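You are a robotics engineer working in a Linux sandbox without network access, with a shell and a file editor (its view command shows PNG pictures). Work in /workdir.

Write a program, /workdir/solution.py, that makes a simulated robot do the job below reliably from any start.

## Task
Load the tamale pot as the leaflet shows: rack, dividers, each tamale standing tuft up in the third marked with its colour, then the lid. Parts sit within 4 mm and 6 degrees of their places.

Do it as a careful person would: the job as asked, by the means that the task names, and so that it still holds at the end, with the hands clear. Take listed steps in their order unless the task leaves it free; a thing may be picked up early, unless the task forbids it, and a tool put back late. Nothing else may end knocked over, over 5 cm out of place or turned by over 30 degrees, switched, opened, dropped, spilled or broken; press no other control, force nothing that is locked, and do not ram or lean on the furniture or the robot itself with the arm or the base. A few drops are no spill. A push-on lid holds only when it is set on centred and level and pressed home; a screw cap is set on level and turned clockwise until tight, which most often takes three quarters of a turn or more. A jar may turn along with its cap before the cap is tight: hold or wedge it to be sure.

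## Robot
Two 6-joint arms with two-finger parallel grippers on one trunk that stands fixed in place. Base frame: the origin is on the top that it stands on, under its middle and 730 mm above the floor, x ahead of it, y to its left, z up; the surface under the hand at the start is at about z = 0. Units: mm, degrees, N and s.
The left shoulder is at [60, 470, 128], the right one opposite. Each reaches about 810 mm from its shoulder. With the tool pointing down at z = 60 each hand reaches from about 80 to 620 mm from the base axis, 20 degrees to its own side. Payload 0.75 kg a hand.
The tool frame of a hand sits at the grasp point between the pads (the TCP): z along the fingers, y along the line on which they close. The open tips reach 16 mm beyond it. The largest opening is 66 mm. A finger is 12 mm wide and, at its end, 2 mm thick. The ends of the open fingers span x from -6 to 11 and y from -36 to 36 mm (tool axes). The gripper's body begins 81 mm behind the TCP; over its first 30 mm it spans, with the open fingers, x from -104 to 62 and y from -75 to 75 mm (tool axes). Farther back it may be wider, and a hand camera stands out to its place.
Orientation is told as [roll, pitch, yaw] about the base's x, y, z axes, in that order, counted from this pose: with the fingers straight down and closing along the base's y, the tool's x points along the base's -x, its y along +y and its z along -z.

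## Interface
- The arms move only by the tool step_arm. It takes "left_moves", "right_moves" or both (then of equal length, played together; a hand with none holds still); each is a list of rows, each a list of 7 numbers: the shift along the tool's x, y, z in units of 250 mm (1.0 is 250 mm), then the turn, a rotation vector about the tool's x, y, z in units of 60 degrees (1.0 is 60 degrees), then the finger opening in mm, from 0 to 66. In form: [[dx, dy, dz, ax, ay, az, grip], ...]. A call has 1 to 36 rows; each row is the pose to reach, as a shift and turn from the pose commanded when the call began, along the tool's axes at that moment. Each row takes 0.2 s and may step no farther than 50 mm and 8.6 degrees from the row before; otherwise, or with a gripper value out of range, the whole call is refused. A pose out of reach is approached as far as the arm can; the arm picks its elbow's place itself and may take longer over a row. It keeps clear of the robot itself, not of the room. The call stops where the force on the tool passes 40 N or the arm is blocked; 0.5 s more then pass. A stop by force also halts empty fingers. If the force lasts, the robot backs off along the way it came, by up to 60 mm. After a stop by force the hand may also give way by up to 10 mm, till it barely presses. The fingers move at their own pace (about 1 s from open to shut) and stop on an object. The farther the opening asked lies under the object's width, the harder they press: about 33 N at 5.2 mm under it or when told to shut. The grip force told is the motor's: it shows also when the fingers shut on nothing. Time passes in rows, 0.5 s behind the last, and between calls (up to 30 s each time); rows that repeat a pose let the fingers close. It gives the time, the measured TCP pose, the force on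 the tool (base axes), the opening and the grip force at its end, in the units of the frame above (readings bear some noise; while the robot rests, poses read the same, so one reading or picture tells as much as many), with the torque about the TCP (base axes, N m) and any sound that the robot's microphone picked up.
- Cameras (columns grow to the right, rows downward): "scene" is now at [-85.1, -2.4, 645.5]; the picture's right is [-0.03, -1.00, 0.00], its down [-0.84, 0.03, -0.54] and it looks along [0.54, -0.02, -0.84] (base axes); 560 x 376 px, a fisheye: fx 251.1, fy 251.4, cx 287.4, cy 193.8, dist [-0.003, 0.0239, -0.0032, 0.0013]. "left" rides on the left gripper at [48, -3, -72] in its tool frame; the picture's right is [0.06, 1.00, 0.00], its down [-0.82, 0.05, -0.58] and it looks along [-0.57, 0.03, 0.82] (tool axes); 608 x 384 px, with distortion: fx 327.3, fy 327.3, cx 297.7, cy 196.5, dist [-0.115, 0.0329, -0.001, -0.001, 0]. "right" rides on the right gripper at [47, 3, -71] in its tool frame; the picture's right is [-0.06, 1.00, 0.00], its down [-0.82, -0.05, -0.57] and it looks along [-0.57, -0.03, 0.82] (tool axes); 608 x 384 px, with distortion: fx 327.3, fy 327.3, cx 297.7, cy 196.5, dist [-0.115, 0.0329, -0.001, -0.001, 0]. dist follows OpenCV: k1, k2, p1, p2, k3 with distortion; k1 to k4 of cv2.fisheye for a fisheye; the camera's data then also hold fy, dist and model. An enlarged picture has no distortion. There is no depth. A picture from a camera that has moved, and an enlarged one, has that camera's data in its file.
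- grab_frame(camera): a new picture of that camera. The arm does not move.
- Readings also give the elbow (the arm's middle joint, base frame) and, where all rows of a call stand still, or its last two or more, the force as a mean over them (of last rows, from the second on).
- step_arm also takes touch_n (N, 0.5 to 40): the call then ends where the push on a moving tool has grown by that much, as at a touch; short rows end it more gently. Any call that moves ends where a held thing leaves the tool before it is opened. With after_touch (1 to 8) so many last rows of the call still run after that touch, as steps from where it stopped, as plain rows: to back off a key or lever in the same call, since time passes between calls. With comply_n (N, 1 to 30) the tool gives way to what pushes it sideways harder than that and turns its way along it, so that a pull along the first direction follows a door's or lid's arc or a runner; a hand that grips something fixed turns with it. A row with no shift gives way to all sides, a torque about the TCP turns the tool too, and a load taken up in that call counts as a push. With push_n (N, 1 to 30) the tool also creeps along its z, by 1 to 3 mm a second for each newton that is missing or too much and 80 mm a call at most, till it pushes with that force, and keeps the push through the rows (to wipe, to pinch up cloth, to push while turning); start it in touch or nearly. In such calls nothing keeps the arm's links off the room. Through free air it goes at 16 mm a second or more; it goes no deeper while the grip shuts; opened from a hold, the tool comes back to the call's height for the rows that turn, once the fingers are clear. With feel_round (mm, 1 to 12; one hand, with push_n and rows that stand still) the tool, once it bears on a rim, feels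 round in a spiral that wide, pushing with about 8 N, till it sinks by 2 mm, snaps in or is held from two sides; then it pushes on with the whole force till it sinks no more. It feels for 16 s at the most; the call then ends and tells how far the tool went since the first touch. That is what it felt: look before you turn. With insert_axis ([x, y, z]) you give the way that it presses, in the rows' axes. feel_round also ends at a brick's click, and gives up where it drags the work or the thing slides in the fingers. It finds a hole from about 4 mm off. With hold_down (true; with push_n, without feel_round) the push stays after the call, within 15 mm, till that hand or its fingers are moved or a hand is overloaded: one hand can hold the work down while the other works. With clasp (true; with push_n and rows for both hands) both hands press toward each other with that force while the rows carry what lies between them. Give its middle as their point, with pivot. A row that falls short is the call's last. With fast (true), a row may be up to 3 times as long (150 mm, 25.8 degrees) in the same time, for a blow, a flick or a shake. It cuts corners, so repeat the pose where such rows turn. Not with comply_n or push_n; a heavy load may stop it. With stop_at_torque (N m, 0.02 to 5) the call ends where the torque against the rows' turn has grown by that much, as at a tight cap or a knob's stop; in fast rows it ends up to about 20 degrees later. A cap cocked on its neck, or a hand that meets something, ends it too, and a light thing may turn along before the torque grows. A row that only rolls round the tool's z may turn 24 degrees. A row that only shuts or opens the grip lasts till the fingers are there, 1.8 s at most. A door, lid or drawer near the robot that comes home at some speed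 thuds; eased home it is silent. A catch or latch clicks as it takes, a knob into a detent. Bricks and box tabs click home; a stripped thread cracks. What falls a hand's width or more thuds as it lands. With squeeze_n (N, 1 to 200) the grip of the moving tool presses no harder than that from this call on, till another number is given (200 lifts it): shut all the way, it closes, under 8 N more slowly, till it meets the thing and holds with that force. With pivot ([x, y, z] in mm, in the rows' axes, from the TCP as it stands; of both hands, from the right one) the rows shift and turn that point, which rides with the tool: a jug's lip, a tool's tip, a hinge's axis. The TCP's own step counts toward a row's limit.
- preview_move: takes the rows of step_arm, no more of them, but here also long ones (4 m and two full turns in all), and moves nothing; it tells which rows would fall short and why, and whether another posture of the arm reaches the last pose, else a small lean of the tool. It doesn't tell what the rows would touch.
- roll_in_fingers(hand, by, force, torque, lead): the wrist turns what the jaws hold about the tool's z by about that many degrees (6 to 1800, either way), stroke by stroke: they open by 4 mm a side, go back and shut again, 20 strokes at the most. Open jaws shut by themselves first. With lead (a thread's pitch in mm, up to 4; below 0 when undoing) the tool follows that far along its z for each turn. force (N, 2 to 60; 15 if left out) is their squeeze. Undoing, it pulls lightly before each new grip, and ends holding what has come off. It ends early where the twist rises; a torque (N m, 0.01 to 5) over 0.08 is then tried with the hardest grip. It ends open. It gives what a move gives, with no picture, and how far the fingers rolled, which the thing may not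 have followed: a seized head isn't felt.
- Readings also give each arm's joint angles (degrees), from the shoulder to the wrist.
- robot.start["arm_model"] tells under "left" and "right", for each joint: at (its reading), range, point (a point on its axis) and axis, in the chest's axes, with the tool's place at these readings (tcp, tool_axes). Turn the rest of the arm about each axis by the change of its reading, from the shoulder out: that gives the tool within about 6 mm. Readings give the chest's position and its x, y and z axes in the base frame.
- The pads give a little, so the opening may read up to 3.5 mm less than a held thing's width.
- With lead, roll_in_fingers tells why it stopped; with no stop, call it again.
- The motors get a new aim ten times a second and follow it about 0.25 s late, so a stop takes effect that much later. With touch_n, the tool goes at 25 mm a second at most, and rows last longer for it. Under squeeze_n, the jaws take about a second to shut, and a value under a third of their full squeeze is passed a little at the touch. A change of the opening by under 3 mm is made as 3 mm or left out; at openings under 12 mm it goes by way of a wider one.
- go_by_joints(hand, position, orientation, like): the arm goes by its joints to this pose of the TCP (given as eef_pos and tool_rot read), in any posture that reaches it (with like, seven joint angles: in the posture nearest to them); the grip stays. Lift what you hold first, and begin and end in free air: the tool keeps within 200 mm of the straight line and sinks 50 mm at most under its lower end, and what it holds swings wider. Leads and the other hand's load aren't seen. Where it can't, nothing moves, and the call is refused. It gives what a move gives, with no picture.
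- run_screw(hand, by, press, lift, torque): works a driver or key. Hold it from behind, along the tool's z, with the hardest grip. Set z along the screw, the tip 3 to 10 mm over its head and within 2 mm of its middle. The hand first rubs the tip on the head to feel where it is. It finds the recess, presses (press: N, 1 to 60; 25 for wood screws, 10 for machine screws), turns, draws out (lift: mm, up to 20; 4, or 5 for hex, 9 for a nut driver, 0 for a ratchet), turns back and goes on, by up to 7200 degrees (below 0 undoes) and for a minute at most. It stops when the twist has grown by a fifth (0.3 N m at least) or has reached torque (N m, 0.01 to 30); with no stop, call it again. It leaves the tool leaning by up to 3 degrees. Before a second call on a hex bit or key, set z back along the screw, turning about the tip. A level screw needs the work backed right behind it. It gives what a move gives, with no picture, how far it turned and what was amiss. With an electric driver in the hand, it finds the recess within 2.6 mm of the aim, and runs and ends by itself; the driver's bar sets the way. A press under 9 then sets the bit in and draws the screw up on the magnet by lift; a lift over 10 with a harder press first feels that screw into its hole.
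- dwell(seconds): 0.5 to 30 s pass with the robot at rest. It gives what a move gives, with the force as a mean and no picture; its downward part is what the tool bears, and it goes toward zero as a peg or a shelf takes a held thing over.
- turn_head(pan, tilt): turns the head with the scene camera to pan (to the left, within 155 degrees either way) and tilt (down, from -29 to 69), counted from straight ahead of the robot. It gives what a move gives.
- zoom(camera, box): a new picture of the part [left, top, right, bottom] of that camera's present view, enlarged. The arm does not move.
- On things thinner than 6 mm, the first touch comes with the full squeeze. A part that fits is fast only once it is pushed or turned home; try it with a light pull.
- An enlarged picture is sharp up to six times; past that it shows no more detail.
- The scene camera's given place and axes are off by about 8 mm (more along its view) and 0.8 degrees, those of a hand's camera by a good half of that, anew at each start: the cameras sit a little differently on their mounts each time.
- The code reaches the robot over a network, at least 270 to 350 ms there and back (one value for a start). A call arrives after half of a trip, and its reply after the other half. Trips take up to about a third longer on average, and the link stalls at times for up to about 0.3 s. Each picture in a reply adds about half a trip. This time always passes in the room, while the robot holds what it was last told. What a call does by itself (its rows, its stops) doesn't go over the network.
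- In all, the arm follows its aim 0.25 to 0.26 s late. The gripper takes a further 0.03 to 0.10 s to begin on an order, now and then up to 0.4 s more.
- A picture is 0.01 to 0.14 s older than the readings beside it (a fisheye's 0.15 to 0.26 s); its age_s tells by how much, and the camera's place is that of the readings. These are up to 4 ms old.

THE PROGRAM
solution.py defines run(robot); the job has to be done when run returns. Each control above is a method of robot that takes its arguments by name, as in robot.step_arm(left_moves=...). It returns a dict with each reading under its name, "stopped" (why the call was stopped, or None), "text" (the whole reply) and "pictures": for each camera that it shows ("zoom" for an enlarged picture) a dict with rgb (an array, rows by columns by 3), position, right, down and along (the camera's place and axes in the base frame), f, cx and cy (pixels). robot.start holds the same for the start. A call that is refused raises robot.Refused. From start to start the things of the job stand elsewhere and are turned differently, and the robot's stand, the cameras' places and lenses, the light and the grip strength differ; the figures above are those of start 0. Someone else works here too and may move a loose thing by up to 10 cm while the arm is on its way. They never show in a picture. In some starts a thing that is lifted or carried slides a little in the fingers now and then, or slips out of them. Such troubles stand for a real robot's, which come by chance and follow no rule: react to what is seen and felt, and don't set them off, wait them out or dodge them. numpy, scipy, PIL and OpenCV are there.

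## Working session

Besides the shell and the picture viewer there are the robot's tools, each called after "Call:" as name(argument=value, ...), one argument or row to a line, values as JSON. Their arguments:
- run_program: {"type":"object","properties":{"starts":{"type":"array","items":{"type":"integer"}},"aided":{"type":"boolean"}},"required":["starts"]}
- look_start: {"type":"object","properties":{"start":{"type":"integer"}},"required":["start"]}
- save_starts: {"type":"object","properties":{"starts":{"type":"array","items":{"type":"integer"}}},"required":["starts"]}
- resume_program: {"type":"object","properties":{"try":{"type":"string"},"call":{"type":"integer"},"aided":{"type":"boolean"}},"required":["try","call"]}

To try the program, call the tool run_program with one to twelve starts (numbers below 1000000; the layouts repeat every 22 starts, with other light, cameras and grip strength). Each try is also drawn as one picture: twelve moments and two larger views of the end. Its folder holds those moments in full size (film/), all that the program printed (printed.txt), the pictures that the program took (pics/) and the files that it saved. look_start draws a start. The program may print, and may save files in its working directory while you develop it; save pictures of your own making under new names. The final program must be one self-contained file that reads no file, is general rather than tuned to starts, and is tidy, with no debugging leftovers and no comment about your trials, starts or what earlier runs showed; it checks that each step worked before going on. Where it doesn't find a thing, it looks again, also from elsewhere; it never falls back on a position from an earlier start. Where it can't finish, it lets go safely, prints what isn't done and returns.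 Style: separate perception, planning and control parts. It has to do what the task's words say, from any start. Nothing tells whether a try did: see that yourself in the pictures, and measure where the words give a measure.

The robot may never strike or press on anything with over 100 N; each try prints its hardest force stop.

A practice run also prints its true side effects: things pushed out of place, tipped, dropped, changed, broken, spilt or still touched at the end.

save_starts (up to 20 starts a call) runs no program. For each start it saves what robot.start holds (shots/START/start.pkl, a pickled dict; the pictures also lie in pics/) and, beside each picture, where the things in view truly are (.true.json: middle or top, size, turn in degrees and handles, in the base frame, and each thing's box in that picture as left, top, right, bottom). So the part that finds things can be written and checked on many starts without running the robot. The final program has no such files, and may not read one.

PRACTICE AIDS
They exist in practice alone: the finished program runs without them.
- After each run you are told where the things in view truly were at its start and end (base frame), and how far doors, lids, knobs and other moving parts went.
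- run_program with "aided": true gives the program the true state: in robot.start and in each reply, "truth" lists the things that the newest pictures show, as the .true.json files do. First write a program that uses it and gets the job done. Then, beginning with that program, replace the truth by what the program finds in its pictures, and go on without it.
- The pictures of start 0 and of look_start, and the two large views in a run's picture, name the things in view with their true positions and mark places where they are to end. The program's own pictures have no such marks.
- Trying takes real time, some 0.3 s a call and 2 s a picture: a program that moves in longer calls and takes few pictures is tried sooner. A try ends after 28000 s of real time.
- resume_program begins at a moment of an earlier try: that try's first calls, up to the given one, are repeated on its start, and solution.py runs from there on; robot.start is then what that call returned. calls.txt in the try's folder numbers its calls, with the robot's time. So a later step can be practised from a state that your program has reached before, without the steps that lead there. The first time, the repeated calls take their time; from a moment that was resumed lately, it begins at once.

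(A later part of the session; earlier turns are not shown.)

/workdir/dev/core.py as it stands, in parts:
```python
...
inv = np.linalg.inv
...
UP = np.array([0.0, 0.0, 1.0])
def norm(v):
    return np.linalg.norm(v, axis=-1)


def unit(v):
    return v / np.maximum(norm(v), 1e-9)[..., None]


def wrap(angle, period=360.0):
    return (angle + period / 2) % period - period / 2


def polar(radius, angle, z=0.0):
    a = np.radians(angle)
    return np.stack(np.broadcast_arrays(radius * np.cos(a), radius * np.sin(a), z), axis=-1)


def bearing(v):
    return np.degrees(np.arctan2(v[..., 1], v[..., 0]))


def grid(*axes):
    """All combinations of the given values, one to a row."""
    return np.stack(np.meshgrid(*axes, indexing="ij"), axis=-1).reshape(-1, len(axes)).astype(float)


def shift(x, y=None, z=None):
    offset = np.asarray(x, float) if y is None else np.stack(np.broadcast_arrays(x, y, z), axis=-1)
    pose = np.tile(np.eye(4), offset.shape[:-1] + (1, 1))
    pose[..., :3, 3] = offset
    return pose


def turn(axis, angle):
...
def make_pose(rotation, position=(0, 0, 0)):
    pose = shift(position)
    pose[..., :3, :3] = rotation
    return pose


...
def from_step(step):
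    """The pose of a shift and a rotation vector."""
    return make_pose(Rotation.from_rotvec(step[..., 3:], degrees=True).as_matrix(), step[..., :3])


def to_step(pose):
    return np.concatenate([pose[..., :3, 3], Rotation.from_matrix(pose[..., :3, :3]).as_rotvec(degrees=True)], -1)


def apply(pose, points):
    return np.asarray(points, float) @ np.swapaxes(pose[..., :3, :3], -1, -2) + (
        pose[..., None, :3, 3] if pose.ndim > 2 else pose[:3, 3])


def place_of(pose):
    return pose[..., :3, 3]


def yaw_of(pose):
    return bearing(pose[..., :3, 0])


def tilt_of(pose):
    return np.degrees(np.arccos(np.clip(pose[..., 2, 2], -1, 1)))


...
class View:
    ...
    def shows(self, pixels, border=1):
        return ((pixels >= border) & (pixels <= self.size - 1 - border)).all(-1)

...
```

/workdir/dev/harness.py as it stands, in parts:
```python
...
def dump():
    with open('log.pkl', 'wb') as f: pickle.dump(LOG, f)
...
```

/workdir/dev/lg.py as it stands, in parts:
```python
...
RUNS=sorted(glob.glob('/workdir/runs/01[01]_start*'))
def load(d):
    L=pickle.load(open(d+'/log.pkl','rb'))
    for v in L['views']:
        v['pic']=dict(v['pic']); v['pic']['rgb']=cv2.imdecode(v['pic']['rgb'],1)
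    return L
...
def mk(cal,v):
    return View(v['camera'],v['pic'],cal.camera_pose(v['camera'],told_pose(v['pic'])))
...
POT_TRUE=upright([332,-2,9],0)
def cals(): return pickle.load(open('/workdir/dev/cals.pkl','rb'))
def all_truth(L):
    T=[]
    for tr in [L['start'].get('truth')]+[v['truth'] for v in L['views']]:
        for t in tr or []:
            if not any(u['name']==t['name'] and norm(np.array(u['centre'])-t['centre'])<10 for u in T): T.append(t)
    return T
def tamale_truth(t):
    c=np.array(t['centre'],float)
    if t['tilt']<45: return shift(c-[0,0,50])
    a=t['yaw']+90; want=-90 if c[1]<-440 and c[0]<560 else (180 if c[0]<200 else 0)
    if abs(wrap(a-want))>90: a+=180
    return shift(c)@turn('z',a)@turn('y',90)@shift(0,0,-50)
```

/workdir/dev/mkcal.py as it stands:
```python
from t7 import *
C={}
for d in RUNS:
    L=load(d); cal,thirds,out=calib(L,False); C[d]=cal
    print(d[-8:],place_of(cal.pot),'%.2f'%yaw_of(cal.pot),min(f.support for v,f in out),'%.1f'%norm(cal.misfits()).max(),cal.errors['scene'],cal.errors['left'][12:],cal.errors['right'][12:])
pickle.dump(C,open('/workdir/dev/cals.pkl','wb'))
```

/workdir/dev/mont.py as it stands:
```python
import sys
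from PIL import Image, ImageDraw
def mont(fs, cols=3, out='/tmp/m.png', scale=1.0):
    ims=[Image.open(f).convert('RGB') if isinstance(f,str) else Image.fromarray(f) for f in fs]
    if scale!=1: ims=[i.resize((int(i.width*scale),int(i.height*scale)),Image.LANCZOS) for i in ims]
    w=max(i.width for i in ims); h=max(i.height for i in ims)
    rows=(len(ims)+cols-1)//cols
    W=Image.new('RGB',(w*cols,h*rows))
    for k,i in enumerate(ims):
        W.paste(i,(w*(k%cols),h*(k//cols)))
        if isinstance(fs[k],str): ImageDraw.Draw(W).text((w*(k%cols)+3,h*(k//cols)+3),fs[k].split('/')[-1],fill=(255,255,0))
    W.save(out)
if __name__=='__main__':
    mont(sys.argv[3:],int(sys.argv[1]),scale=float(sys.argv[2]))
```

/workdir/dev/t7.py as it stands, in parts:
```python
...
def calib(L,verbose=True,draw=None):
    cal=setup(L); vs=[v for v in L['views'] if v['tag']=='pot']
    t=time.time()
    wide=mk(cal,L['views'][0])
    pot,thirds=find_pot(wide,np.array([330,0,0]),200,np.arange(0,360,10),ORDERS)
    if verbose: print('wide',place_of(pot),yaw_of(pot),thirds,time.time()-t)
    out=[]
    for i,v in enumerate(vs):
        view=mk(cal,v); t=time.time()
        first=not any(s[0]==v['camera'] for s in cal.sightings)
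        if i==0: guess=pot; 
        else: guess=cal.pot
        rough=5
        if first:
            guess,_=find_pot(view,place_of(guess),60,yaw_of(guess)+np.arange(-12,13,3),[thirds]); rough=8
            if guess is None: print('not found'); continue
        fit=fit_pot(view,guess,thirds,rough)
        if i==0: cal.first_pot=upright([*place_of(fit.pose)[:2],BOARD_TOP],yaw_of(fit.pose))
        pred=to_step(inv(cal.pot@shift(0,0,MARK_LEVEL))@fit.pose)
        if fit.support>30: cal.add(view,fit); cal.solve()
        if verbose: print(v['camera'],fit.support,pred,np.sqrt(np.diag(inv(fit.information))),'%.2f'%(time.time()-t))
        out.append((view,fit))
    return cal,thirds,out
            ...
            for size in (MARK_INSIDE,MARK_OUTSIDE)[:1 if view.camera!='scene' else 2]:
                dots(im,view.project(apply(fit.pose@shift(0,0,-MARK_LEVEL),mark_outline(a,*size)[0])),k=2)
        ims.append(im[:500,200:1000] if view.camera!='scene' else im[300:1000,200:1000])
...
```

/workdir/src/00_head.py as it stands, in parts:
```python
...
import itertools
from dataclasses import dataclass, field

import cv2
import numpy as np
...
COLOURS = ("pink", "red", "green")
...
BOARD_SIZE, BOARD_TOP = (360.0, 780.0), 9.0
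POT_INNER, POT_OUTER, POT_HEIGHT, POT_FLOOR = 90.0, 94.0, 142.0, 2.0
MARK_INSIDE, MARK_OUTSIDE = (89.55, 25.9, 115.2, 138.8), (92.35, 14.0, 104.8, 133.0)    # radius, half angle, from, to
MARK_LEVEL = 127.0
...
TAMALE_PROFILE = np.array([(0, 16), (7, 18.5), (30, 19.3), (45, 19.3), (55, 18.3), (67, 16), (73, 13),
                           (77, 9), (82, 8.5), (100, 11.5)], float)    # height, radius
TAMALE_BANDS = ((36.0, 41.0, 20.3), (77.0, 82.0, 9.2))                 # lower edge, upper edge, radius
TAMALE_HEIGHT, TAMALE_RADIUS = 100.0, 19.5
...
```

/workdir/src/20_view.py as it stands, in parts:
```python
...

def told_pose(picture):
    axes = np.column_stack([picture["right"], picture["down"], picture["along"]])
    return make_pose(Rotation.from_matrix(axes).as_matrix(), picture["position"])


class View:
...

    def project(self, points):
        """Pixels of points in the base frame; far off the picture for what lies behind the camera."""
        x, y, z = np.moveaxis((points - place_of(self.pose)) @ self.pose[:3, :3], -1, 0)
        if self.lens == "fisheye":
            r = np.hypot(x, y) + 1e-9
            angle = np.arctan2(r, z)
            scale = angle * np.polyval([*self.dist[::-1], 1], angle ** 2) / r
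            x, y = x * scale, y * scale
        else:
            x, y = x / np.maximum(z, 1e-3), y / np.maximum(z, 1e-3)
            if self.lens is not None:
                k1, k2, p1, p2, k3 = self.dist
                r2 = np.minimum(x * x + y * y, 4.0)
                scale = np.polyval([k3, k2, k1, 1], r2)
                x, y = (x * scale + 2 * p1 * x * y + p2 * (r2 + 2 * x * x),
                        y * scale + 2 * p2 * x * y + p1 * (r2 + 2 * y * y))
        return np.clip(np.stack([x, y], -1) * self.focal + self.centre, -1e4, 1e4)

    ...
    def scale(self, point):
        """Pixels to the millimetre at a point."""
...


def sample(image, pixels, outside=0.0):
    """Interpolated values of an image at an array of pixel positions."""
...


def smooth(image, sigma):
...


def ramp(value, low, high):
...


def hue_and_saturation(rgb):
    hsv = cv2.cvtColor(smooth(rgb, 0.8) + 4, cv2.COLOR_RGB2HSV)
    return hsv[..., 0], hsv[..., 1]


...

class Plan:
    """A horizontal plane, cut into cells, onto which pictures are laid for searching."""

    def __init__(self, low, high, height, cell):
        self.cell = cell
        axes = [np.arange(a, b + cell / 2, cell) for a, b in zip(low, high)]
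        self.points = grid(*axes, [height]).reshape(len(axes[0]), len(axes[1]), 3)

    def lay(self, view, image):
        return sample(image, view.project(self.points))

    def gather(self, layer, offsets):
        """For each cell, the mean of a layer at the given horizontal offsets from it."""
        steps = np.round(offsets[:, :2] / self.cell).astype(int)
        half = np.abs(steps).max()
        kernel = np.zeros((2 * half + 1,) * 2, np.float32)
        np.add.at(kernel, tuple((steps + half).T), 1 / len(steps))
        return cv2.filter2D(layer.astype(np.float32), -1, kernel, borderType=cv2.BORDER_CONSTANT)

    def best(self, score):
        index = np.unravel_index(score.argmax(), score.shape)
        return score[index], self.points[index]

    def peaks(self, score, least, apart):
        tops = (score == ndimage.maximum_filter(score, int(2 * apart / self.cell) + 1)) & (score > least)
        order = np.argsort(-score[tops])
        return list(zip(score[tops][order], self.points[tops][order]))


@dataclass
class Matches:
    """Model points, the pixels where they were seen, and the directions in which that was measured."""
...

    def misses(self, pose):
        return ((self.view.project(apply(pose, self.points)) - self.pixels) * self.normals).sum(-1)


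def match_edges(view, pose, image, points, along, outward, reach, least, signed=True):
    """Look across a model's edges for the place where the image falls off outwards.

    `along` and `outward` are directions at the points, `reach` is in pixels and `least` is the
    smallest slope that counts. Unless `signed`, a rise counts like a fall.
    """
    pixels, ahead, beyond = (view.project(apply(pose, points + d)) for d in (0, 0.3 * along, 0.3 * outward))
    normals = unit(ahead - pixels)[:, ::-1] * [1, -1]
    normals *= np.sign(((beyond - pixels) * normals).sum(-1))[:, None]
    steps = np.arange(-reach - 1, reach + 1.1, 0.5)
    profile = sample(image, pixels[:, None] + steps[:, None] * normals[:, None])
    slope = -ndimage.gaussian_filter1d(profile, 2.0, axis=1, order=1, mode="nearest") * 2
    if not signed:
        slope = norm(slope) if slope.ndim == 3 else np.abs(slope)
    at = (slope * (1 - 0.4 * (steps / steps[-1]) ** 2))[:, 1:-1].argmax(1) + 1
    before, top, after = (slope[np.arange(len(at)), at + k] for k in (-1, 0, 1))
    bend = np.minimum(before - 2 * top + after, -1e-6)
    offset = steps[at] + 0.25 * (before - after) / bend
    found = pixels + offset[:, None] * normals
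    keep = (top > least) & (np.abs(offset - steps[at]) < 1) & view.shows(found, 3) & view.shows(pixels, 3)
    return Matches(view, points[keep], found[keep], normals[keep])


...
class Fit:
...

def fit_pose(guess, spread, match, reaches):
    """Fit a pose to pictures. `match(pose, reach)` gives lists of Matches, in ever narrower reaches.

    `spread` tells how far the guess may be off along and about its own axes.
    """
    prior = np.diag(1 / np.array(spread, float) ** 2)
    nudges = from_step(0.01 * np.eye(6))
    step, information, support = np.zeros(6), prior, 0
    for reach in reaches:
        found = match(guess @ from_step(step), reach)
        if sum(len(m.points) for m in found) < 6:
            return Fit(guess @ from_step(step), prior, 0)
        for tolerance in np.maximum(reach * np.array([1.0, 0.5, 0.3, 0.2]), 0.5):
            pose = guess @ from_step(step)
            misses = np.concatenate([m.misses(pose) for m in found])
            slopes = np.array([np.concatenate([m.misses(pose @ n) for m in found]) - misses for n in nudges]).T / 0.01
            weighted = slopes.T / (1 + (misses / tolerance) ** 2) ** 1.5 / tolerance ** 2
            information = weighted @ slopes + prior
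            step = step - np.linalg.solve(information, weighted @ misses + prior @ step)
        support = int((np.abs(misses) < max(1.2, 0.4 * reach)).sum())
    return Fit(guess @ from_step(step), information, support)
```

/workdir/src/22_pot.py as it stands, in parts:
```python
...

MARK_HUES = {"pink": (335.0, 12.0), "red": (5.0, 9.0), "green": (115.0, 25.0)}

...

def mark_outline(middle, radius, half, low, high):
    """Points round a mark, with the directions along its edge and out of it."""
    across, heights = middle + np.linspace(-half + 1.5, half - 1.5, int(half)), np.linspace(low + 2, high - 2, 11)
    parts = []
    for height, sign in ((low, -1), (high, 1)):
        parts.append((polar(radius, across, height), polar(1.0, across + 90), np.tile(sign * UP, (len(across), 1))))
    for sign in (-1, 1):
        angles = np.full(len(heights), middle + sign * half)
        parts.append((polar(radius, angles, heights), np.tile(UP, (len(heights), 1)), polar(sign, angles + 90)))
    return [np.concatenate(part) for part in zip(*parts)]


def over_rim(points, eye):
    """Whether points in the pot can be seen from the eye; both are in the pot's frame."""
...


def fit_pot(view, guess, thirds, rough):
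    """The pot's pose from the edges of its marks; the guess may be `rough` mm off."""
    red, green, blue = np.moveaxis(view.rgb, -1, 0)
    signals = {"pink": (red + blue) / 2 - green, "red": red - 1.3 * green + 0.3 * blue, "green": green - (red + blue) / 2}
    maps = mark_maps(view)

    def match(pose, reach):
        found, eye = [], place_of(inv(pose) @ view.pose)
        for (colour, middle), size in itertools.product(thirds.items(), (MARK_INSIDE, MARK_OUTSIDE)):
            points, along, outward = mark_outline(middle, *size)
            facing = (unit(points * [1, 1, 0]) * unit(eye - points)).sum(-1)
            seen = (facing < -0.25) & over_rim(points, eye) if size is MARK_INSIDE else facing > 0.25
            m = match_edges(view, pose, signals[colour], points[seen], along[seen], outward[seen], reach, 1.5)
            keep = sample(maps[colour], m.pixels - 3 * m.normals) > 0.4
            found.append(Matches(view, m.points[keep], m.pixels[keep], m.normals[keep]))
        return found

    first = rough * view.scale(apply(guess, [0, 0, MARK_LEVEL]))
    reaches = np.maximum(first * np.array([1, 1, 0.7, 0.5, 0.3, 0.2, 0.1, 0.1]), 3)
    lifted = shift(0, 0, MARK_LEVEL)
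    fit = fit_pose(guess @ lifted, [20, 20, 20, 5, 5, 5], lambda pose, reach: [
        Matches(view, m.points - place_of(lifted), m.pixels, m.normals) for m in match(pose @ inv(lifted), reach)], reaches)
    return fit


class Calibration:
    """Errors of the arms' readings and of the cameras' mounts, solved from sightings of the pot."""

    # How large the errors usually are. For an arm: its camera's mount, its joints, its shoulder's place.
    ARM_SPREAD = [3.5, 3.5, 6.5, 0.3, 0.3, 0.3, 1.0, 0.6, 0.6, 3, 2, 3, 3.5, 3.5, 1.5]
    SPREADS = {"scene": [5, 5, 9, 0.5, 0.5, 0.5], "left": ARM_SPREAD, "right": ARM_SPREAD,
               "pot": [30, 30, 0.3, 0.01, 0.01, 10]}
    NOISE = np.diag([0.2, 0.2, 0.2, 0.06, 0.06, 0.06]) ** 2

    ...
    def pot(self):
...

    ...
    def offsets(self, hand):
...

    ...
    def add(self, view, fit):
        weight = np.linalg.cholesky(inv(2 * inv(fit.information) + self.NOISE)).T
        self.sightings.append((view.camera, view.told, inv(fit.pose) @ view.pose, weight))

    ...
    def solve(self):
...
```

```bash
cd /workdir && python3 - <<'EOF'
p='src/20_view.py'; s=open(p).read()
i=s.index("class Plan:"); j=s.index("@dataclass\nclass Matches")
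s=s[:i]+'''def evidence(view, image, poses, points):
    """For each pose, the mean of an image at the model's points."""
    return sample(image, view.project(apply(poses, points))).mean(-1)


class Plan:
    """A square in the xy plane of a frame, cut into cells, onto which pictures are laid for searching."""

    def __init__(self, frame, half, cell):
        self.frame, self.cell = frame, cell
        self.axis = cell * np.arange(-int(half / cell), int(half / cell) + 1)
        self.points = apply(frame, grid(self.axis, self.axis, [0])).reshape(len(self.axis), -1, 3)

    def lay(self, view, image, height=0.0):
        return sample(image, view.project(self.points + height * self.frame[:3, 2]))

    def gather(self, layer, offsets):
        """For each cell, the mean of a layer at the given offsets from it."""
        steps = np.round(offsets[:, :2] / self.cell).astype(int)
        half = np.abs(steps).max()
        kernel = np.zeros((2 * half + 1,) * 2, np.float32)
        np.add.at(kernel, tuple((steps + half).T), 1 / len(steps))
        return cv2.filter2D(layer.astype(np.float32), -1, kernel, borderType=cv2.BORDER_CONSTANT)

    def best(self, score, radius):
        """The highest score within a radius of the middle, and the frame shifted to that cell."""
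        score = np.where(np.hypot(self.axis[:, None], self.axis) <= radius, score, -np.inf)
        i, j = np.unravel_index(score.argmax(), score.shape)
        return score[i, j], self.frame @ shift(self.axis[i], self.axis[j], 0)


'''+s[j:]
i=s.index("def fit_pose")
s=s[:i]+'''def fit_pose(views, match, guess, spread, about, rough):
    """Fit a pose to pictures; `match(view, pose, reach)` gives a list of Matches.

    `spread` tells how far the guess may be off along its own axes and in turns about the model's
    point `about`. The search for matches begins `rough` mm wide and narrows down.
    """
    prior = np.diag(1 / np.array(spread, float) ** 2)
    before, after = guess @ shift(about), shift(-np.array(about))
    scales = [view.scale(place_of(before)) for view in views]
    step, information, support = np.zeros(6), prior, 0
    for share in (1.0, 0.8, 0.55, 0.35, 0.2, 0.1):
        reaches = [max(share * rough * scale, 3.0) for scale in scales]
        found = [(m, reach) for view, reach in zip(views, reaches)
                 for m in match(view, before @ from_step(step) @ after, reach) if len(m.points)]
        if not found:
            return Fit(guess, prior, 0)
        widths = np.concatenate([np.full(len(m.points), reach) for m, reach in found])
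        for narrowing in (1.0, 0.5, 0.3, 0.2):
            poses = before @ from_step(step + 0.01 * np.eye(7, 6, -1)) @ after
            misses = np.concatenate([m.misses(poses) for m, _ in found], axis=1)
            misses, slopes, tolerance = misses[0], (misses[1:] - misses[0]) / 0.01, narrowing * widths
            weighted = slopes / (1 + (misses / tolerance) ** 2) ** 1.5 / tolerance ** 2
            information = weighted @ slopes.T + prior
            step = step - np.linalg.solve(information, weighted @ misses + prior @ step)
        support = int((np.abs(misses) < 0.5 * widths).sum())
    return Fit(before @ from_step(step) @ after, information, support)


'''
s=s.replace('''    def project(self, points):''','''    @cached_property
    def hsv(self):
        return np.moveaxis(cv2.cvtColor(smooth(self.rgb, 0.7) + 1, cv2.COLOR_RGB2HSV), -1, 0)

    @cached_property
    def log(self):
        return np.log(smooth(self.rgb, 0.6) + 12)

    @cached_property
    def dyes(self):
        """For each colour, how well every pixel fits a pot mark or a tamale's band."""
        return {colour: self.tinted(*DYES[colour]) for colour in COLOURS}

    def tinted(self, hues, saturations):
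        """How well every pixel fits a range of hues and one of saturations, both with soft ends."""
        hue, saturation, value = self.hsv
        middle = (hues[0] + hues[-1]) / 2
        fit = np.interp(wrap(hue - middle) + middle, hues, [0, 1, 1, 0]) * np.interp(saturation, saturations, [0, 1, 1, 0])
        return (fit * ramp(value, 10, 22)).astype(np.float32)

    def project(self, points):''')
i=s.index("def hue_and_saturation"); j=s.index("def evidence")
s=s[:i]+s[j:]
s=s.replace('''def told_pose(picture):''','''# Ranges of hue and of saturation, each as: begins, is full from, is full to, ends.
DYES = {"pink": ((-40, -30, -4, 3), (0.3, 0.45, 0.85, 1.1)),
        "red": ((-4, 2, 14, 20), (0.5, 0.68, 1.0, 1.1)),
        "green": ((70, 82, 135, 150), (0.25, 0.45, 1.0, 1.1))}
HUSKS = {"pink": ((2, 10, 25, 31), (0.12, 0.25, 0.6, 0.72)),
         "red": ((16, 21, 30, 35), (0.5, 0.62, 0.9, 1.1)),
         "green": ((42, 49, 75, 90), (0.25, 0.42, 0.85, 1.1))}
WOOD = ((20, 27, 46, 54), (0.2, 0.32, 0.75, 0.9))


def told_pose(picture):''')
open(p,'w').write(s)

p='src/00_head.py'; s=open(p).read()
s=s.replace("from dataclasses import dataclass, field\n","from dataclasses import dataclass, field\nfrom functools import cached_property\n")
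open(p,'w').write(s)

p='src/22_pot.py'; s=open(p).read()
i=s.index("MARK_HUES ="); j=s.index("def mark_outline")
s=s[:i]+'''def dye_signal(view, colour):
    """An image that falls off at the edges of a mark or a band."""
    weights = {"pink": (0.5, -1.0, 0.5), "red": (0.7, -1.2, 0.3), "green": (-0.9, 1.0, -0.1)}[colour]
    return view.rgb @ np.float32(weights)


def find_pot(view, near, radius, yaws, orders):
    """Search for the three marks. Gives the pot's rough pose and the angle of each colour's third."""
    plan = Plan(shift(near[0], near[1], BOARD_TOP), radius + POT_OUTER, 3.0)
    layers = {colour: smooth(plan.lay(view, dye, MARK_LEVEL), 1.0) for colour, dye in view.dyes.items()}
    best = (1.3, None, None)
    for yaw, thirds in itertools.product(yaws, orders):
        arcs = [plan.gather(layers[colour], polar(POT_INNER, yaw + angle + np.linspace(-22, 22, 23)))
                for colour, angle in thirds.items()]
        score, pose = plan.best(np.sqrt(np.maximum(arcs, 0)).sum(0), radius)
        if score > best[0]:
            best = (score, pose @ turn("z", yaw), thirds)
    return best[1:]


'''+s[j:]
i=s.index("def fit_pot"); j=s.index("class Calibration")
s=s[:i]+'''def fit_pot(views, guess, thirds, spread, rough):
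    """The pot's pose from the edges of its marks."""

    def match(view, pose, reach):
        eye = place_of(inv(pose) @ view.pose)
        for (colour, middle), size in itertools.product(thirds.items(), (MARK_INSIDE, MARK_OUTSIDE)):
            points, along, outward = mark_outline(middle, *size)
            facing = (unit(points * [1, 1, 0]) * unit(eye - points)).sum(-1)
            seen = (facing < -0.25) & over_rim(points, eye) if size is MARK_INSIDE else facing > 0.25
            m = match_edges(view, pose, dye_signal(view, colour), points[seen], along[seen], outward[seen], reach, 1.5)
            yield m.only(sample(view.dyes[colour], m.pixels - 3 * m.normals) > 0.4)

    return fit_pose(views, match, guess, spread, (0, 0, MARK_LEVEL), rough)


'''+s[j:]
s=s.replace("inv(fit.pose) @ view.pose, weight","shift(0, 0, -MARK_LEVEL) @ inv(fit.pose) @ view.pose, weight")
open(p,'w').write(s)
p='src/20_view.py'; s=open(p).read()
s=s.replace('''    def misses(self, pose):''','''    def only(self, keep):
        return Matches(self.view, self.points[keep], self.pixels[keep], self.normals[keep])

    def misses(self, pose):''')
s=s.replace("return Matches(view, points[keep], found[keep], normals[keep])","return Matches(view, points, found, normals).only(keep)")
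open(p,'w').write(s)
EOF
cat > src/24_tamale.py <<'EOF'
# ======================================================================================
# Perception: the board and the tamales
# ======================================================================================

def find_board(view, pot):
    """The board's pose, with x along its short side, from the edges of the wood under the pot."""
    wood, half = smooth(view.tinted(*WOOD), 0.8), np.array(BOARD_SIZE) / 2
    sides = [(turn("z", angle), half[k % 2], half[1 - k % 2]) for k, angle in enumerate((0, 90, 180, 270))]
    points = np.concatenate([apply(side, grid([out], np.linspace(-run + 10, run - 10, 40), [0])) for side, out, run in sides])
    outward = np.repeat([side[:3, 0] for side, _, _ in sides], 40, axis=0)
    plan = Plan(shift(place_of(pot)), 600, 6.0)
    layer, found = plan.lay(view, wood), []
    for yaw in np.arange(-90, 90, 3):
        inner, outer = (plan.gather(layer, apply(turn("z", yaw), points + 12 * sign * outward)) for sign in (-1, 1))
        found.append((*plan.best(inner - outer, 200), yaw))
    _, place, yaw = max(found, key=lambda entry: entry[0])
    return fit_pose([view], lambda view, pose, reach: [
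        match_edges(view, pose, wood, points, np.cross(UP, outward), outward, reach, 0.05)],
        place @ turn("z", yaw), [10, 10, 0.01, 0.01, 0.01, 3], (0, 0, 0), 15).pose


def beyond_board(board, places):
    """How far places lie outside the board's outline; negative on the board."""
    return (np.abs(apply(inv(board), places)[..., :2]) - np.array(BOARD_SIZE) / 2).max(-1)


def ground(board, places):
    return BOARD_TOP * (beyond_board(board, places) < 0)


def facing(view, poses):
    """Poses of a round thing, turned about its axis so that x points towards the camera."""
    axis = poses[..., :3, 2]
    side = unit(np.cross(axis, place_of(view.pose) - place_of(poses)))
    return make_pose(np.stack([np.cross(side, axis), side, axis], -1), place_of(poses))


def tamale_radius(height):
    return np.interp(height, *TAMALE_PROFILE.T)


def tamale_rings(heights, half, count):
    height, angle = grid(heights, np.linspace(-half, half, count)).T
    return polar(tamale_radius(height), angle, height)


def tamale_score(view, poses, dye, husk):
    """How well two bands and the husk between them show where these poses would have them."""
    poses = facing(view, poses)
    waist, neck = (evidence(view, dye, poses, polar(radius, np.linspace(-70, 70, 9), (low + high) / 2))
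                   for low, high, radius in TAMALE_BANDS)
    between = tamale_rings([50, 58, 66], 55, 4)
    stray = evidence(view, dye, poses, np.concatenate([between[:4], tamale_rings([27], 55, 4)]))
    return np.cbrt(waist * (0.1 + 0.9 * neck) * evidence(view, husk, poses, between)) * (1 - stray)


def resting_poses(board, places):
    """Tamales that stand, or lie in any direction, with their lower band over the given places."""
    band = np.mean(TAMALE_BANDS[0][:2])
    lying = turn("z", np.arange(0, 360, 12)) @ shift(-band, 0, TAMALE_RADIUS) @ turn("y", 90)
    floors = shift(places[:, 0], places[:, 1], ground(board, places))
    return (floors[:, None] @ np.concatenate([[np.eye(4)], lying])).reshape(-1, 4, 4)


def silhouette(view, pose, profile, heights):
    """Points on both outlines of a round thing, with the directions along and out of them."""
    eye = place_of(inv(pose) @ view.pose)
    radius = np.interp(heights, *profile.T)
    flare = (np.interp(heights + 1, *profile.T) - np.interp(heights - 1, *profile.T)) / 2
    cosine = (radius + flare * (eye[2] - heights)) / max(norm(eye[:2]), 1.0)
    heights, radius, flare, cosine = (np.tile(a[np.abs(cosine) < 0.85], 2) for a in (heights, radius, flare, cosine))
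    angle = bearing(eye) + np.degrees(np.arccos(cosine)) * np.repeat([-1, 1], len(cosine) // 2)
    points, outward = polar(radius, angle, heights), unit(polar(1.0, angle, -flare))
    return points, unit(np.cross(outward, eye - points)), outward


def fit_tamale(views, guess, colour, spread, rough):
    """A tamale's pose from its outline and the edges of its bands."""

    def match(view, pose, reach):
        eye = place_of(inv(pose) @ view.pose)
        signal = dye_signal(view, colour) / (view.rgb.mean(-1) + 20)
        for (low, high, radius), sign in itertools.product(TAMALE_BANDS, (-1, 1)):
            angles = bearing(eye) + np.linspace(-65, 65, int(0.7 * radius))
            m = match_edges(view, pose, signal, polar(radius, angles, high if sign > 0 else low), polar(1.0, angles + 90),
                            np.tile(sign * UP, (len(angles), 1)), reach, 0.015)
            yield m.only(sample(view.dyes[colour], m.pixels - 2 * m.normals) > 0.25)
        heights = np.r_[8:34:3, 45:75:2.5, 85:98:3]
        yield match_edges(view, pose, view.log, *silhouette(view, pose, TAMALE_PROFILE, heights), reach, 0.04, False)

    return fit_pose(views, match, guess, spread, (0, 0, 50), rough)


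def resting_spread(pose):
    return [6, 6, 2, 0.3, 0.3, 0.1] if tilt_of(pose) < 45 else [2, 6, 6, 8, 3, 0.1]


def find_tamales(view, board, near, radius):
    """The tamales that rest on the board or the table, each as (score, colour, pose)."""
    plan = Plan(shift(near[0], near[1], 33.0), radius, 3.0)
    found = []
    for colour, dye in view.dyes.items():
        dye, husk = smooth(dye, 1.0), view.tinted(*HUSKS[colour])
        likely = plan.lay(view, dye * (cv2.dilate(husk, np.ones((13, 13))) > 0.5)) > 0.5
        poses = resting_poses(board, plan.points[ndimage.maximum_filter(likely, 19)])
        band = polar(TAMALE_BANDS[0][2], np.array([-40, 0, 40]), np.mean(TAMALE_BANDS[0][:2]))
        poses = poses[evidence(view, dye, facing(view, poses), band) > 0.25]
        while len(poses):
            scores = tamale_score(view, poses, dye, husk)
            if scores.max() < 0.4:
                break
            best = poses[scores.argmax()]
            found.append((scores.max(), colour, fit_tamale([view], best, colour, resting_spread(best), 4).pose))
            heights = np.arange(0, TAMALE_HEIGHT, 3)
            for pixel, size in zip(view.project(apply(found[-1][2], polar(0.0, 0, heights))), tamale_radius(heights) + 2):
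                cv2.circle(dye, pixel.round().astype(int), int(size * view.scale(place_of(best))), 0, -1)
            poses = poses[(scores > 0.4) & (scores < scores.max())]
    return found


EOF
dev/build.sh e5; cd dev
python3 - <<'EOF'
s=open('t7.py').read()
s=s.replace("fit_pot(view,guess,thirds,rough)","fit_pot([view],guess,thirds,[20,20,20,5,5,5],rough)").replace("pred=to_step(inv(cal.pot@shift(0,0,MARK_LEVEL))@fit.pose)","pred=to_step(inv(cal.pot@shift(0,0,MARK_LEVEL))@fit.pose@shift(0,0,MARK_LEVEL))").replace("fit.pose@shift(0,0,-MARK_LEVEL)","fit.pose")
open('t7.py','w').write(s)
EOF
export OMP_NUM_THREADS=1; python3 mkcal.py
cat > t12.py <<'EOF'
from lg import *
C=cals(); E={}; F=[]
for d in RUNS:
    L=load(d); cal=C[d]; G=cal.pot@inv(POT_TRUE); T=[t for t in all_truth(L) if t['name'].endswith(' tamale')]
    t0=time.time(); board=find_board(mk(cal,L['views'][0]),cal.pot); B=inv(G)@board; tb=time.time()-t0
    seen={}; t0=time.time(); n=0
    for i,v in enumerate(L['views']):
        if v['tag']=='wide': continue
        view=mk(cal,v); n+=1
        for sc,col,P in find_tamales(view,board,[300,0],560):
            Q=inv(G)@P; c=apply(Q,[0,0,50]); k=int(np.argmin([norm(c-t['centre']) for t in T])); t=T[k]; e=c-t['centre']
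            ang=np.degrees(np.arccos(np.clip(Q[:3,2]@tamale_truth(t)[:3,2],-1,1)))
            if norm(e)>15 or ang>20 or not t['name'].startswith(col): print('  FALSE',d[-7:],i,v['camera'],'%.2f'%sc,col,c,'%.0f'%tilt_of(P),e,'%.0f'%ang); F.append((d,i,P)); continue
            seen.setdefault(k,[]).append((v['camera'][0],round(float(sc),2)))
            dist=norm(place_of(view.pose)-c)
            E.setdefault((v['camera']=='scene',t['tilt']>45,dist<300),[]).append([*e,ang,sc])
    print(d[-7:],'board',place_of(B),'%.1f %.1fs'%(yaw_of(B),tb),'%.2fs/view'%((time.time()-t0)/n),[max([s for c,s in seen.get(k,[]) if c=='s'] or [0]) for k in range(len(T))],[len(seen.get(k,[])) for k in range(len(T))])
for k,e in sorted(E.items()): e=np.array(e); print(k,len(e),'mean',e.mean(0),'sd',e.std(0),'max',abs(e).max(0))
pickle.dump(F,open('/tmp/F.pkl','wb'))
EOF
python3 t12.py
```

```text
0_start1 [330.14  -5.76   9.01] -0.08 97 2.0 [ 0.33 -0.42  3.78  0.52 -0.57  0.42] [ 0.02 -3.1  -0.81] [-0.56  3.18  0.7 ]
1_start0 [336.99  -4.3    9.01] -0.22 92 2.5 [ -2.23  -1.5  -13.65  -0.06   0.43   1.14] [-3.79 -2.05 -1.12] [4.11 1.04 0.41]
_start11 [329.2    0.27   9.03] 0.11 102 1.6 [  3.55  -3.06 -11.98  -0.08   0.06  -0.04] [-0.14  0.31 -1.45] [-0.36  1.49  0.36]
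_start13 [332.91  -1.84   9.05] 0.02 103 2.5 [-1.93  6.66 11.69  0.01 -0.35 -0.14] [ 1.94  0.08 -1.  ] [ 0.22 -1.12  0.3 ]
_start15 [337.3   -2.74   9.03] 0.16 102 2.5 [ 3.57  0.94  1.94  0.09 -0.27 -0.01] [ 1.66  0.1  -1.16] [-1.39  1.65  0.52]
_start16 [329.26   0.3    9.01] 0.37 94 2.0 [ 0.86  5.29 -2.68 -0.96  0.2  -0.07] [ 1.84 -0.95 -0.46] [0.89 1.42 0.36]
_start19 [329.43  -2.43   8.99] 0.69 98 2.0 [-0.98  1.05 -6.77  0.25 -0.14 -0.56] [ 4.48 -2.93 -0.25] [-3.56  2.39  0.33]
_start21 [336.74   1.1    9.  ] 0.40 96 1.9 [-4.13 -5.67  2.93 -0.25 -0.18 -0.41] [-0.61 -4.   -0.6 ] [-2.13  1.87  0.32]
1_start4 [334.74  -2.53   9.01] 0.24 101 2.0 [-1.68 -1.95  8.02 -0.51 -0.87 -0.96] [ 2.86  2.34 -1.18] [-4.25 -3.37  1.1 ]
1_start7 [335.12   0.21   9.04] -0.21 84 2.4 [-1.17  1.76  4.86  0.16  0.84  0.08] [-1.18 -6.04 -1.41] [1.59 5.6  0.48]
1_start9 [332.43  -0.66   8.99] -0.02 97 2.1 [-5.86 -2.76 -7.63  0.39 -0.4  -0.62] [ 0.92  0.42 -0.48] [-1.68 -3.46  0.41]
  FALSE _start1 3 scene 0.45 red [ 812.76 -461.15   19.34] 91 [ 213.76 -124.15    0.34] 162
  FALSE _start1 3 scene 0.42 red [ 809.64 -418.43   20.24] 88 [210.64 -81.43   1.24] 175
  FALSE _start1 8 scene 0.55 red [510.12  95.48  19.6 ] 92 [ 26.12  14.48 -39.4 ] 92
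  FALSE _start1 9 scene 0.56 red [512.28  95.73  19.01] 89 [ 28.28  14.73 -39.99] 89
  FALSE _start1 12 left 0.50 red [512.83  96.82  18.99] 90 [ 28.83  15.82 -40.01] 90
  FALSE _start1 15 left 0.55 red [515.1   66.5   21.01] 90 [ 31.1  -14.5  -37.99] 90
  FALSE _start1 17 left 0.58 red [512.46  92.56  19.57] 88 [ 28.46  11.56 -39.43] 88
_start1 board [334.56  -1.36   9.  ] -0.1 0.4s 0.26s/view [0.56, 0.92, 0.67, 0.77, 0, 0.8, 0.61, 0.74, 0.75] [5, 6, 3, 9, 5, 6, 9, 5, 8]
  FALSE _start0 3 scene 0.47 red [ 729.43 -368.75   19.62] 88 [255.43   9.25 -39.38] 88
  FALSE _start0 3 scene 0.40 red [ 813.82 -467.39   20.02] 90 [339.82 -89.39 -38.98] 90
  FALSE _start0 21 left 0.42 pink [ 340.53 -214.89   28.28] 92 [ -1.47  27.11 -30.72] 92
  FALSE _start0 21 left 0.46 green [  96.42 -344.8    19.63] 89 [20.42 -8.8  -0.37] 179
  FALSE _start0 30 right 0.41 red [469.04 -80.38  28.74] 91 [ -7.96   4.62 -30.26] 91
  FALSE _start0 33 right 0.41 pink [ 347.3  -225.99   28.11] 91 [  5.3   16.01 -30.89] 91
_start0 board [336.31   0.01   9.  ] -0.0 0.4s 0.24s/view [0.78, 0.94, 0.8, 0.62, 0, 0.91, 0.71, 0.84, 0.77] [4, 5, 6, 7, 6, 6, 7, 7, 9]
  FALSE start11 8 scene 0.41 pink [314.45  -6.29  29.26] 89 [-152.55  -33.29  -29.74] 89
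  FALSE start11 19 left 0.43 red [464.22  37.68  28.52] 88 [ -2.78  10.68 -30.48] 88
  FALSE start11 33 right 0.43 pink [ 367.04 -256.94   28.61] 92 [ 14.04  17.06 -30.39] 92
start11 board [335.83  -0.9    9.  ] -0.1 0.4s 0.20s/view [0.64, 0.67, 0.87, 0.81, 0.78, 0.83, 0.85, 0.79, 0] [9, 7, 6, 5, 4, 4, 4, 4, 4]
  FALSE start13 31 right 0.43 red [494.51 -82.85  28.24] 90 [ 18.51  31.15 -30.76] 90
  FALSE start13 32 right 0.40 red [ 819.04 -524.1    20.19] 92 [ 226.04 -174.1     1.19] 44
start13 board [336.67  -1.79   9.  ] -0.1 0.4s 0.24s/view [0.75, 0.86, 0.48, 0.56, 0.66, 0.59, 0, 0.83, 0.85] [3, 4, 10, 11, 10, 4, 5, 5, 5]
  FALSE start15 3 scene 0.46 red [ 810.18 -482.27   19.04] 90 [434.18  -6.27   0.04] 97
  FALSE start15 3 scene 0.41 red [ 810.19 -428.57   20.52] 91 [434.19  47.43   1.52] 113
  FALSE start15 3 scene 0.40 red [ 743.59 -364.49   19.19] 91 [367.59 111.51   0.19] 27
  FALSE start15 8 scene 0.46 red [485.03 108.53  28.81] 94 [ 19.03  18.53 -30.19] 94
  FALSE start15 9 scene 0.47 red [485.66 106.01  28.56] 93 [ 19.66  16.01 -30.44] 93
  FALSE start15 12 left 0.40 red [483.28  98.5   27.83] 91 [ 17.28   8.5  -31.17] 91
  FALSE start15 13 left 0.44 red [480.46  80.34  28.58] 90 [ 14.46  -9.66 -30.42] 90
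  FALSE start15 14 left 0.42 red [513.32  67.28  19.51] 89 [ 47.32 -22.72 -39.49] 89
  FALSE start15 17 left 0.49 red [480.38  96.58  28.88] 92 [ 14.38   6.58 -30.12] 92
start15 board [335.51  -1.45   9.  ] -0.1 0.4s 0.22s/view [0.71, 0.76, 0.96, 0.8, 0, 0.75, 0.75, 0.82, 0.83] [5, 8, 7, 10, 2, 4, 4, 3, 3]
  FALSE start16 2 scene 0.46 red [469.57 102.01  29.18] 88 [ -7.43  -9.99 -29.82] 88
  FALSE start16 3 scene 0.43 red [ 810.42 -465.87   19.44] 88 [455.42 -53.87 -30.56] 88
  FALSE start16 8 scene 0.68 red [497.68 113.38  28.18] 88 [ 20.68   1.38 -30.82] 88
  FALSE start16 9 scene 0.70 red [497.67 113.14  28.57] 88 [ 20.67   1.14 -30.43] 88
  FALSE start16 12 left 0.62 red [497.76 118.    28.89] 90 [ 20.76   6.   -30.11] 90
  FALSE start16 15 left 0.42 red [514.02 102.47  19.4 ] 92 [ 37.02  -9.53 -39.6 ] 92
  FALSE start16 17 left 0.49 red [493.61 114.25  28.65] 91 [ 16.61   2.25 -30.35] 91
  FALSE start16 20 left 0.51 red [470.35 121.01  28.56] 91 [ -6.65   9.01 -30.44] 91
  FALSE start16 21 left 0.42 pink [ 324.93 -186.86   27.54] 91 [ 16.93  -4.86 -31.46] 91
  FALSE start16 21 left 0.44 green [ 90.52 -87.61  19.34] 90 [12.52 30.39  0.34] 68
  FALSE start16 21 left 0.44 green [  65.18 -249.67   19.21] 88 [ -0.82   8.33 -30.79] 88
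  FALSE start16 29 right 0.47 red [505.45 126.6   19.41] 91 [ 28.45  14.6  -39.59] 91
start16 board [336.04  -0.98   9.  ] -0.0 0.4s 0.25s/view [0.79, 0.75, 0.59, 0.78, 0.58, 0.82, 0.82, 0.83, 0.75] [4, 5, 5, 6, 8, 7, 5, 7, 8]
  FALSE start19 3 scene 0.41 red [ 816.3  -417.71   19.78] 88 [ 333.3  -304.71  -39.22] 88
  FALSE start19 22 right 0.43 green [189.83  89.5   28.53] 90 [ 16.83  17.5  -30.47] 90
  FALSE start19 25 right 0.44 pink [ 60.78 149.12  19.03] 90 [-21.22  44.12 -30.97] 90
  FALSE start19 25 right 0.44 red [ 508.56 -102.5    19.65] 91 [ 25.56  10.5  -39.35] 91
start19 board [335.23  -1.07   9.  ] -0.1 0.4s 0.21s/view [0.58, 0.72, 0.72, 0.52, 0.73, 0.85, 0.7, 0.64, 0.82] [6, 5, 3, 5, 7, 4, 5, 6, 4]
  FALSE start21 3 scene 0.45 red [ 803.63 -479.1    18.65] 88 [409.63 -12.1   -0.35] 110
  FALSE start21 3 scene 0.44 red [ 691.88 -359.94   19.76] 88 [297.88 107.06   0.76] 67
  FALSE start21 35 right 0.41 red [469.06 -53.19  27.3 ] 93 [ -5.94 -14.19 -31.7 ] 93
start21 board [335.64  -0.8    9.  ] -0.0 0.4s 0.24s/view [0.54, 0.79, 0.64, 0.89, 0, 0.85, 0.81, 0.61, 0.76] [7, 9, 9, 5, 3, 3, 4, 5, 7]
  FALSE _start4 3 scene 0.41 red [ 818.8  -402.     19.24] 92 [471.8  -36.   -39.76] 92
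  FALSE _start4 3 scene 0.41 red [ 736.55 -349.22   19.33] 90 [389.55  16.78 -39.67] 90
  FALSE _start4 10 left 0.46 pink [ 111.02 -188.81   20.14] 88 [27.02  2.19  1.14] 176
_start4 board [334.49  -1.38   9.  ] -0.1 0.4s 0.28s/view [0.69, 0.77, 0.75, 0.56, 0.81, 0.84, 0.74, 0.96, 0.81] [10, 3, 7, 7, 6, 8, 12, 8, 4]
  FALSE _start7 3 scene 0.46 red [ 804.78 -477.62   19.  ] 89 [ 361.78 -102.62  -40.  ] 89
  FALSE _start7 3 scene 0.45 red [ 808.44 -443.45   19.37] 90 [365.44 -68.45 -39.63] 90
  FALSE _start7 11 left 0.42 green [  84.98 -233.97   19.25] 90 [-33.02 -30.97 -30.75] 90
  FALSE _start7 13 left 0.44 green [ 126.18 -306.22   19.37] 88 [  8.18   0.78 -30.63] 88
  FALSE _start7 14 left 0.41 green [ 204.15 -151.8    28.36] 89 [ 15.15 -31.8  -30.64] 89
  FALSE _start7 32 right 0.46 red [ 779.63 -465.34   20.93] 90 [336.63 -90.34 -38.07] 90
  FALSE _start7 34 right 0.46 pink [106.9   68.62  19.82] 89 [24.9  -1.38  0.82] 178
  FALSE _start7 34 right 0.42 pink [ 71.36 -68.55  19.25] 90 [  5.36   8.45 -30.75] 90
_start7 board [334.65  -1.14   9.  ] -0.2 0.4s 0.24s/view [0.69, 0.73, 0.69, 0.71, 0.75, 0.86, 0.44, 0.95, 0.74] [8, 10, 4, 4, 6, 6, 5, 6, 6]
  FALSE _start9 6 scene 0.40 pink [297.63   8.3   28.37] 89 [113.63  34.3  -30.63] 89
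  FALSE _start9 7 scene 0.43 pink [315.15 -12.49  29.07] 88 [131.15  13.51 -29.93] 88
  FALSE _start9 8 scene 0.43 pink [312.03  -8.47  28.64] 91 [128.03  17.53 -30.36] 91
  FALSE _start9 9 scene 0.43 pink [314.91 -13.15  28.7 ] 88 [130.91  12.85 -30.3 ] 88
  FALSE _start9 13 left 0.40 pink [ 218.35 -246.61   27.41] 92 [ 15.35  27.39 -31.59] 92
  FALSE _start9 16 left 0.57 pink [166.4  -39.67  19.72] 90 [-17.6  -13.67 -39.28] 90
  FALSE _start9 16 left 0.41 pink [179.06 -21.2   27.8 ] 90 [ -4.94   4.8  -31.2 ] 90
  FALSE _start9 23 right 0.60 pink [186.2   -6.07  28.16] 92 [  2.2   19.93 -30.84] 92
_start9 board [335.82  -0.56   9.  ] -0.0 0.4s 0.21s/view [0.68, 0.88, 0.49, 0.47, 0.83, 0.81, 0.79, 0.69, 0.8] [5, 3, 6, 6, 6, 4, 6, 5, 6]
(False, False, np.False_) 199 mean [ 0.19  0.22 -0.88  0.11  0.68] sd [1.46 2.2  1.32 0.07 0.12] max [ 4.95 12.4   7.04  0.41  0.95]
(False, False, np.True_) 92 mean [-0.48 -0.25 -0.86  0.15  0.65] sd [1.34 0.79 1.06 0.1  0.12] max [3.95 2.82 3.25 0.49 0.88]
(False, True, np.False_) 30 mean [0.89 0.94 0.3  1.92 0.68] sd [3.58 2.08 1.28 1.28 0.14] max [8.12 5.86 2.5  5.34 0.93]
(False, True, np.True_) 15 mean [-1.49  1.34  1.05  4.21  0.85] sd [2.65 1.47 1.96 1.04 0.06] max [6.93 3.47 4.99 5.56 0.95]
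(True, False, np.False_) 200 mean [-0.91  0.43  0.1   0.11  0.71] sd [0.52 0.48 0.71 0.07 0.11] max [2.63 1.64 1.75 0.36 0.91]
(True, True, np.False_) 46 mean [-1.25  1.7   0.37  1.37  0.79] sd [1.37 1.32 1.01 0.95 0.11] max [5.33 5.18 2.31 6.9  0.96]
```

```bash
cd /workdir/dev && cat > t13.py <<'EOF'
from lg import *
C=cals(); ims=[]
def draw(view,P,k=3):
    im=cv2.resize(view.rgb.astype(np.uint8),None,fx=k,fy=k,interpolation=cv2.INTER_CUBIC)
    F=facing(view,P); pts=[apply(P,silhouette(view,P,TAMALE_PROFILE,np.arange(0,100.,2))[0])]
    for lo,hi,r in TAMALE_BANDS:
        for z in (lo,hi): pts.append(apply(F,polar(r,np.linspace(-80,80,25),z)))
    pts+= [apply(F,polar(16,np.linspace(-180,180,40),0)),apply(F,polar(11.5,np.linspace(-180,180,30),100))]
    px=view.project(np.concatenate(pts))
    for p in px*k+(k-1)/2: cv2.circle(im,p.round().astype(int),1,(255,255,255),-1)
    c=(px.mean(0)*k).astype(int); im=cv2.copyMakeBorder(im,300,300,300,300,cv2.BORDER_CONSTANT)
    return im[c[1]+60:c[1]+540,c[0]+60:c[0]+540]
if __name__=='__main__':
  for d in RUNS:
    L=load(d); cal=C[d]; G=cal.pot@inv(POT_TRUE); T=[t for t in all_truth(L) if t['name'].endswith(' tamale')]
    for v in L['views']:
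        if v['tag']!='misc': continue
        view=mk(cal,v)
        for t in T:
            P=G@tamale_truth(t); c=apply(P,[0,0,50])
            if norm(place_of(view.pose)-c)>265 or not view.shows(view.project(c),50): continue
            f=fit_tamale([view],P,t['name'].split()[0],resting_spread(P),5)
            if f.support>60 and (t['tilt']>45 or len(ims)%2): ims.append(draw(view,f.pose)); print(f.support,to_step(inv(P@shift(0,0,50))@f.pose@shift(0,0,50)))
  mont(ims[:9],3)
EOF
python3 t13.py | head -9
```

```text
88 [ 2.15 -3.36 -2.46 -0.64  2.67  0.  ]
72 [-1.35 -0.12 -3.35 -0.01  0.03  0.  ]
89 [-0.66 -0.44 -1.57 -1.6   4.52 -0.  ]
71 [ 0.9  -0.92 -2.24 -0.05  0.12  0.  ]
88 [-3.09 -4.95 -2.92 -1.59  5.06 -0.  ]
66 [-2.13  0.88 -0.69  0.08 -0.12 -0.  ]
71 [-4.4   1.77  0.05 -1.55  2.61 -0.  ]
61 [-1.49 -0.33 -0.54  0.05 -0.11  0.  ]
87 [-2.34  0.33 -1.49 -1.48  3.56 -0.  ]
```

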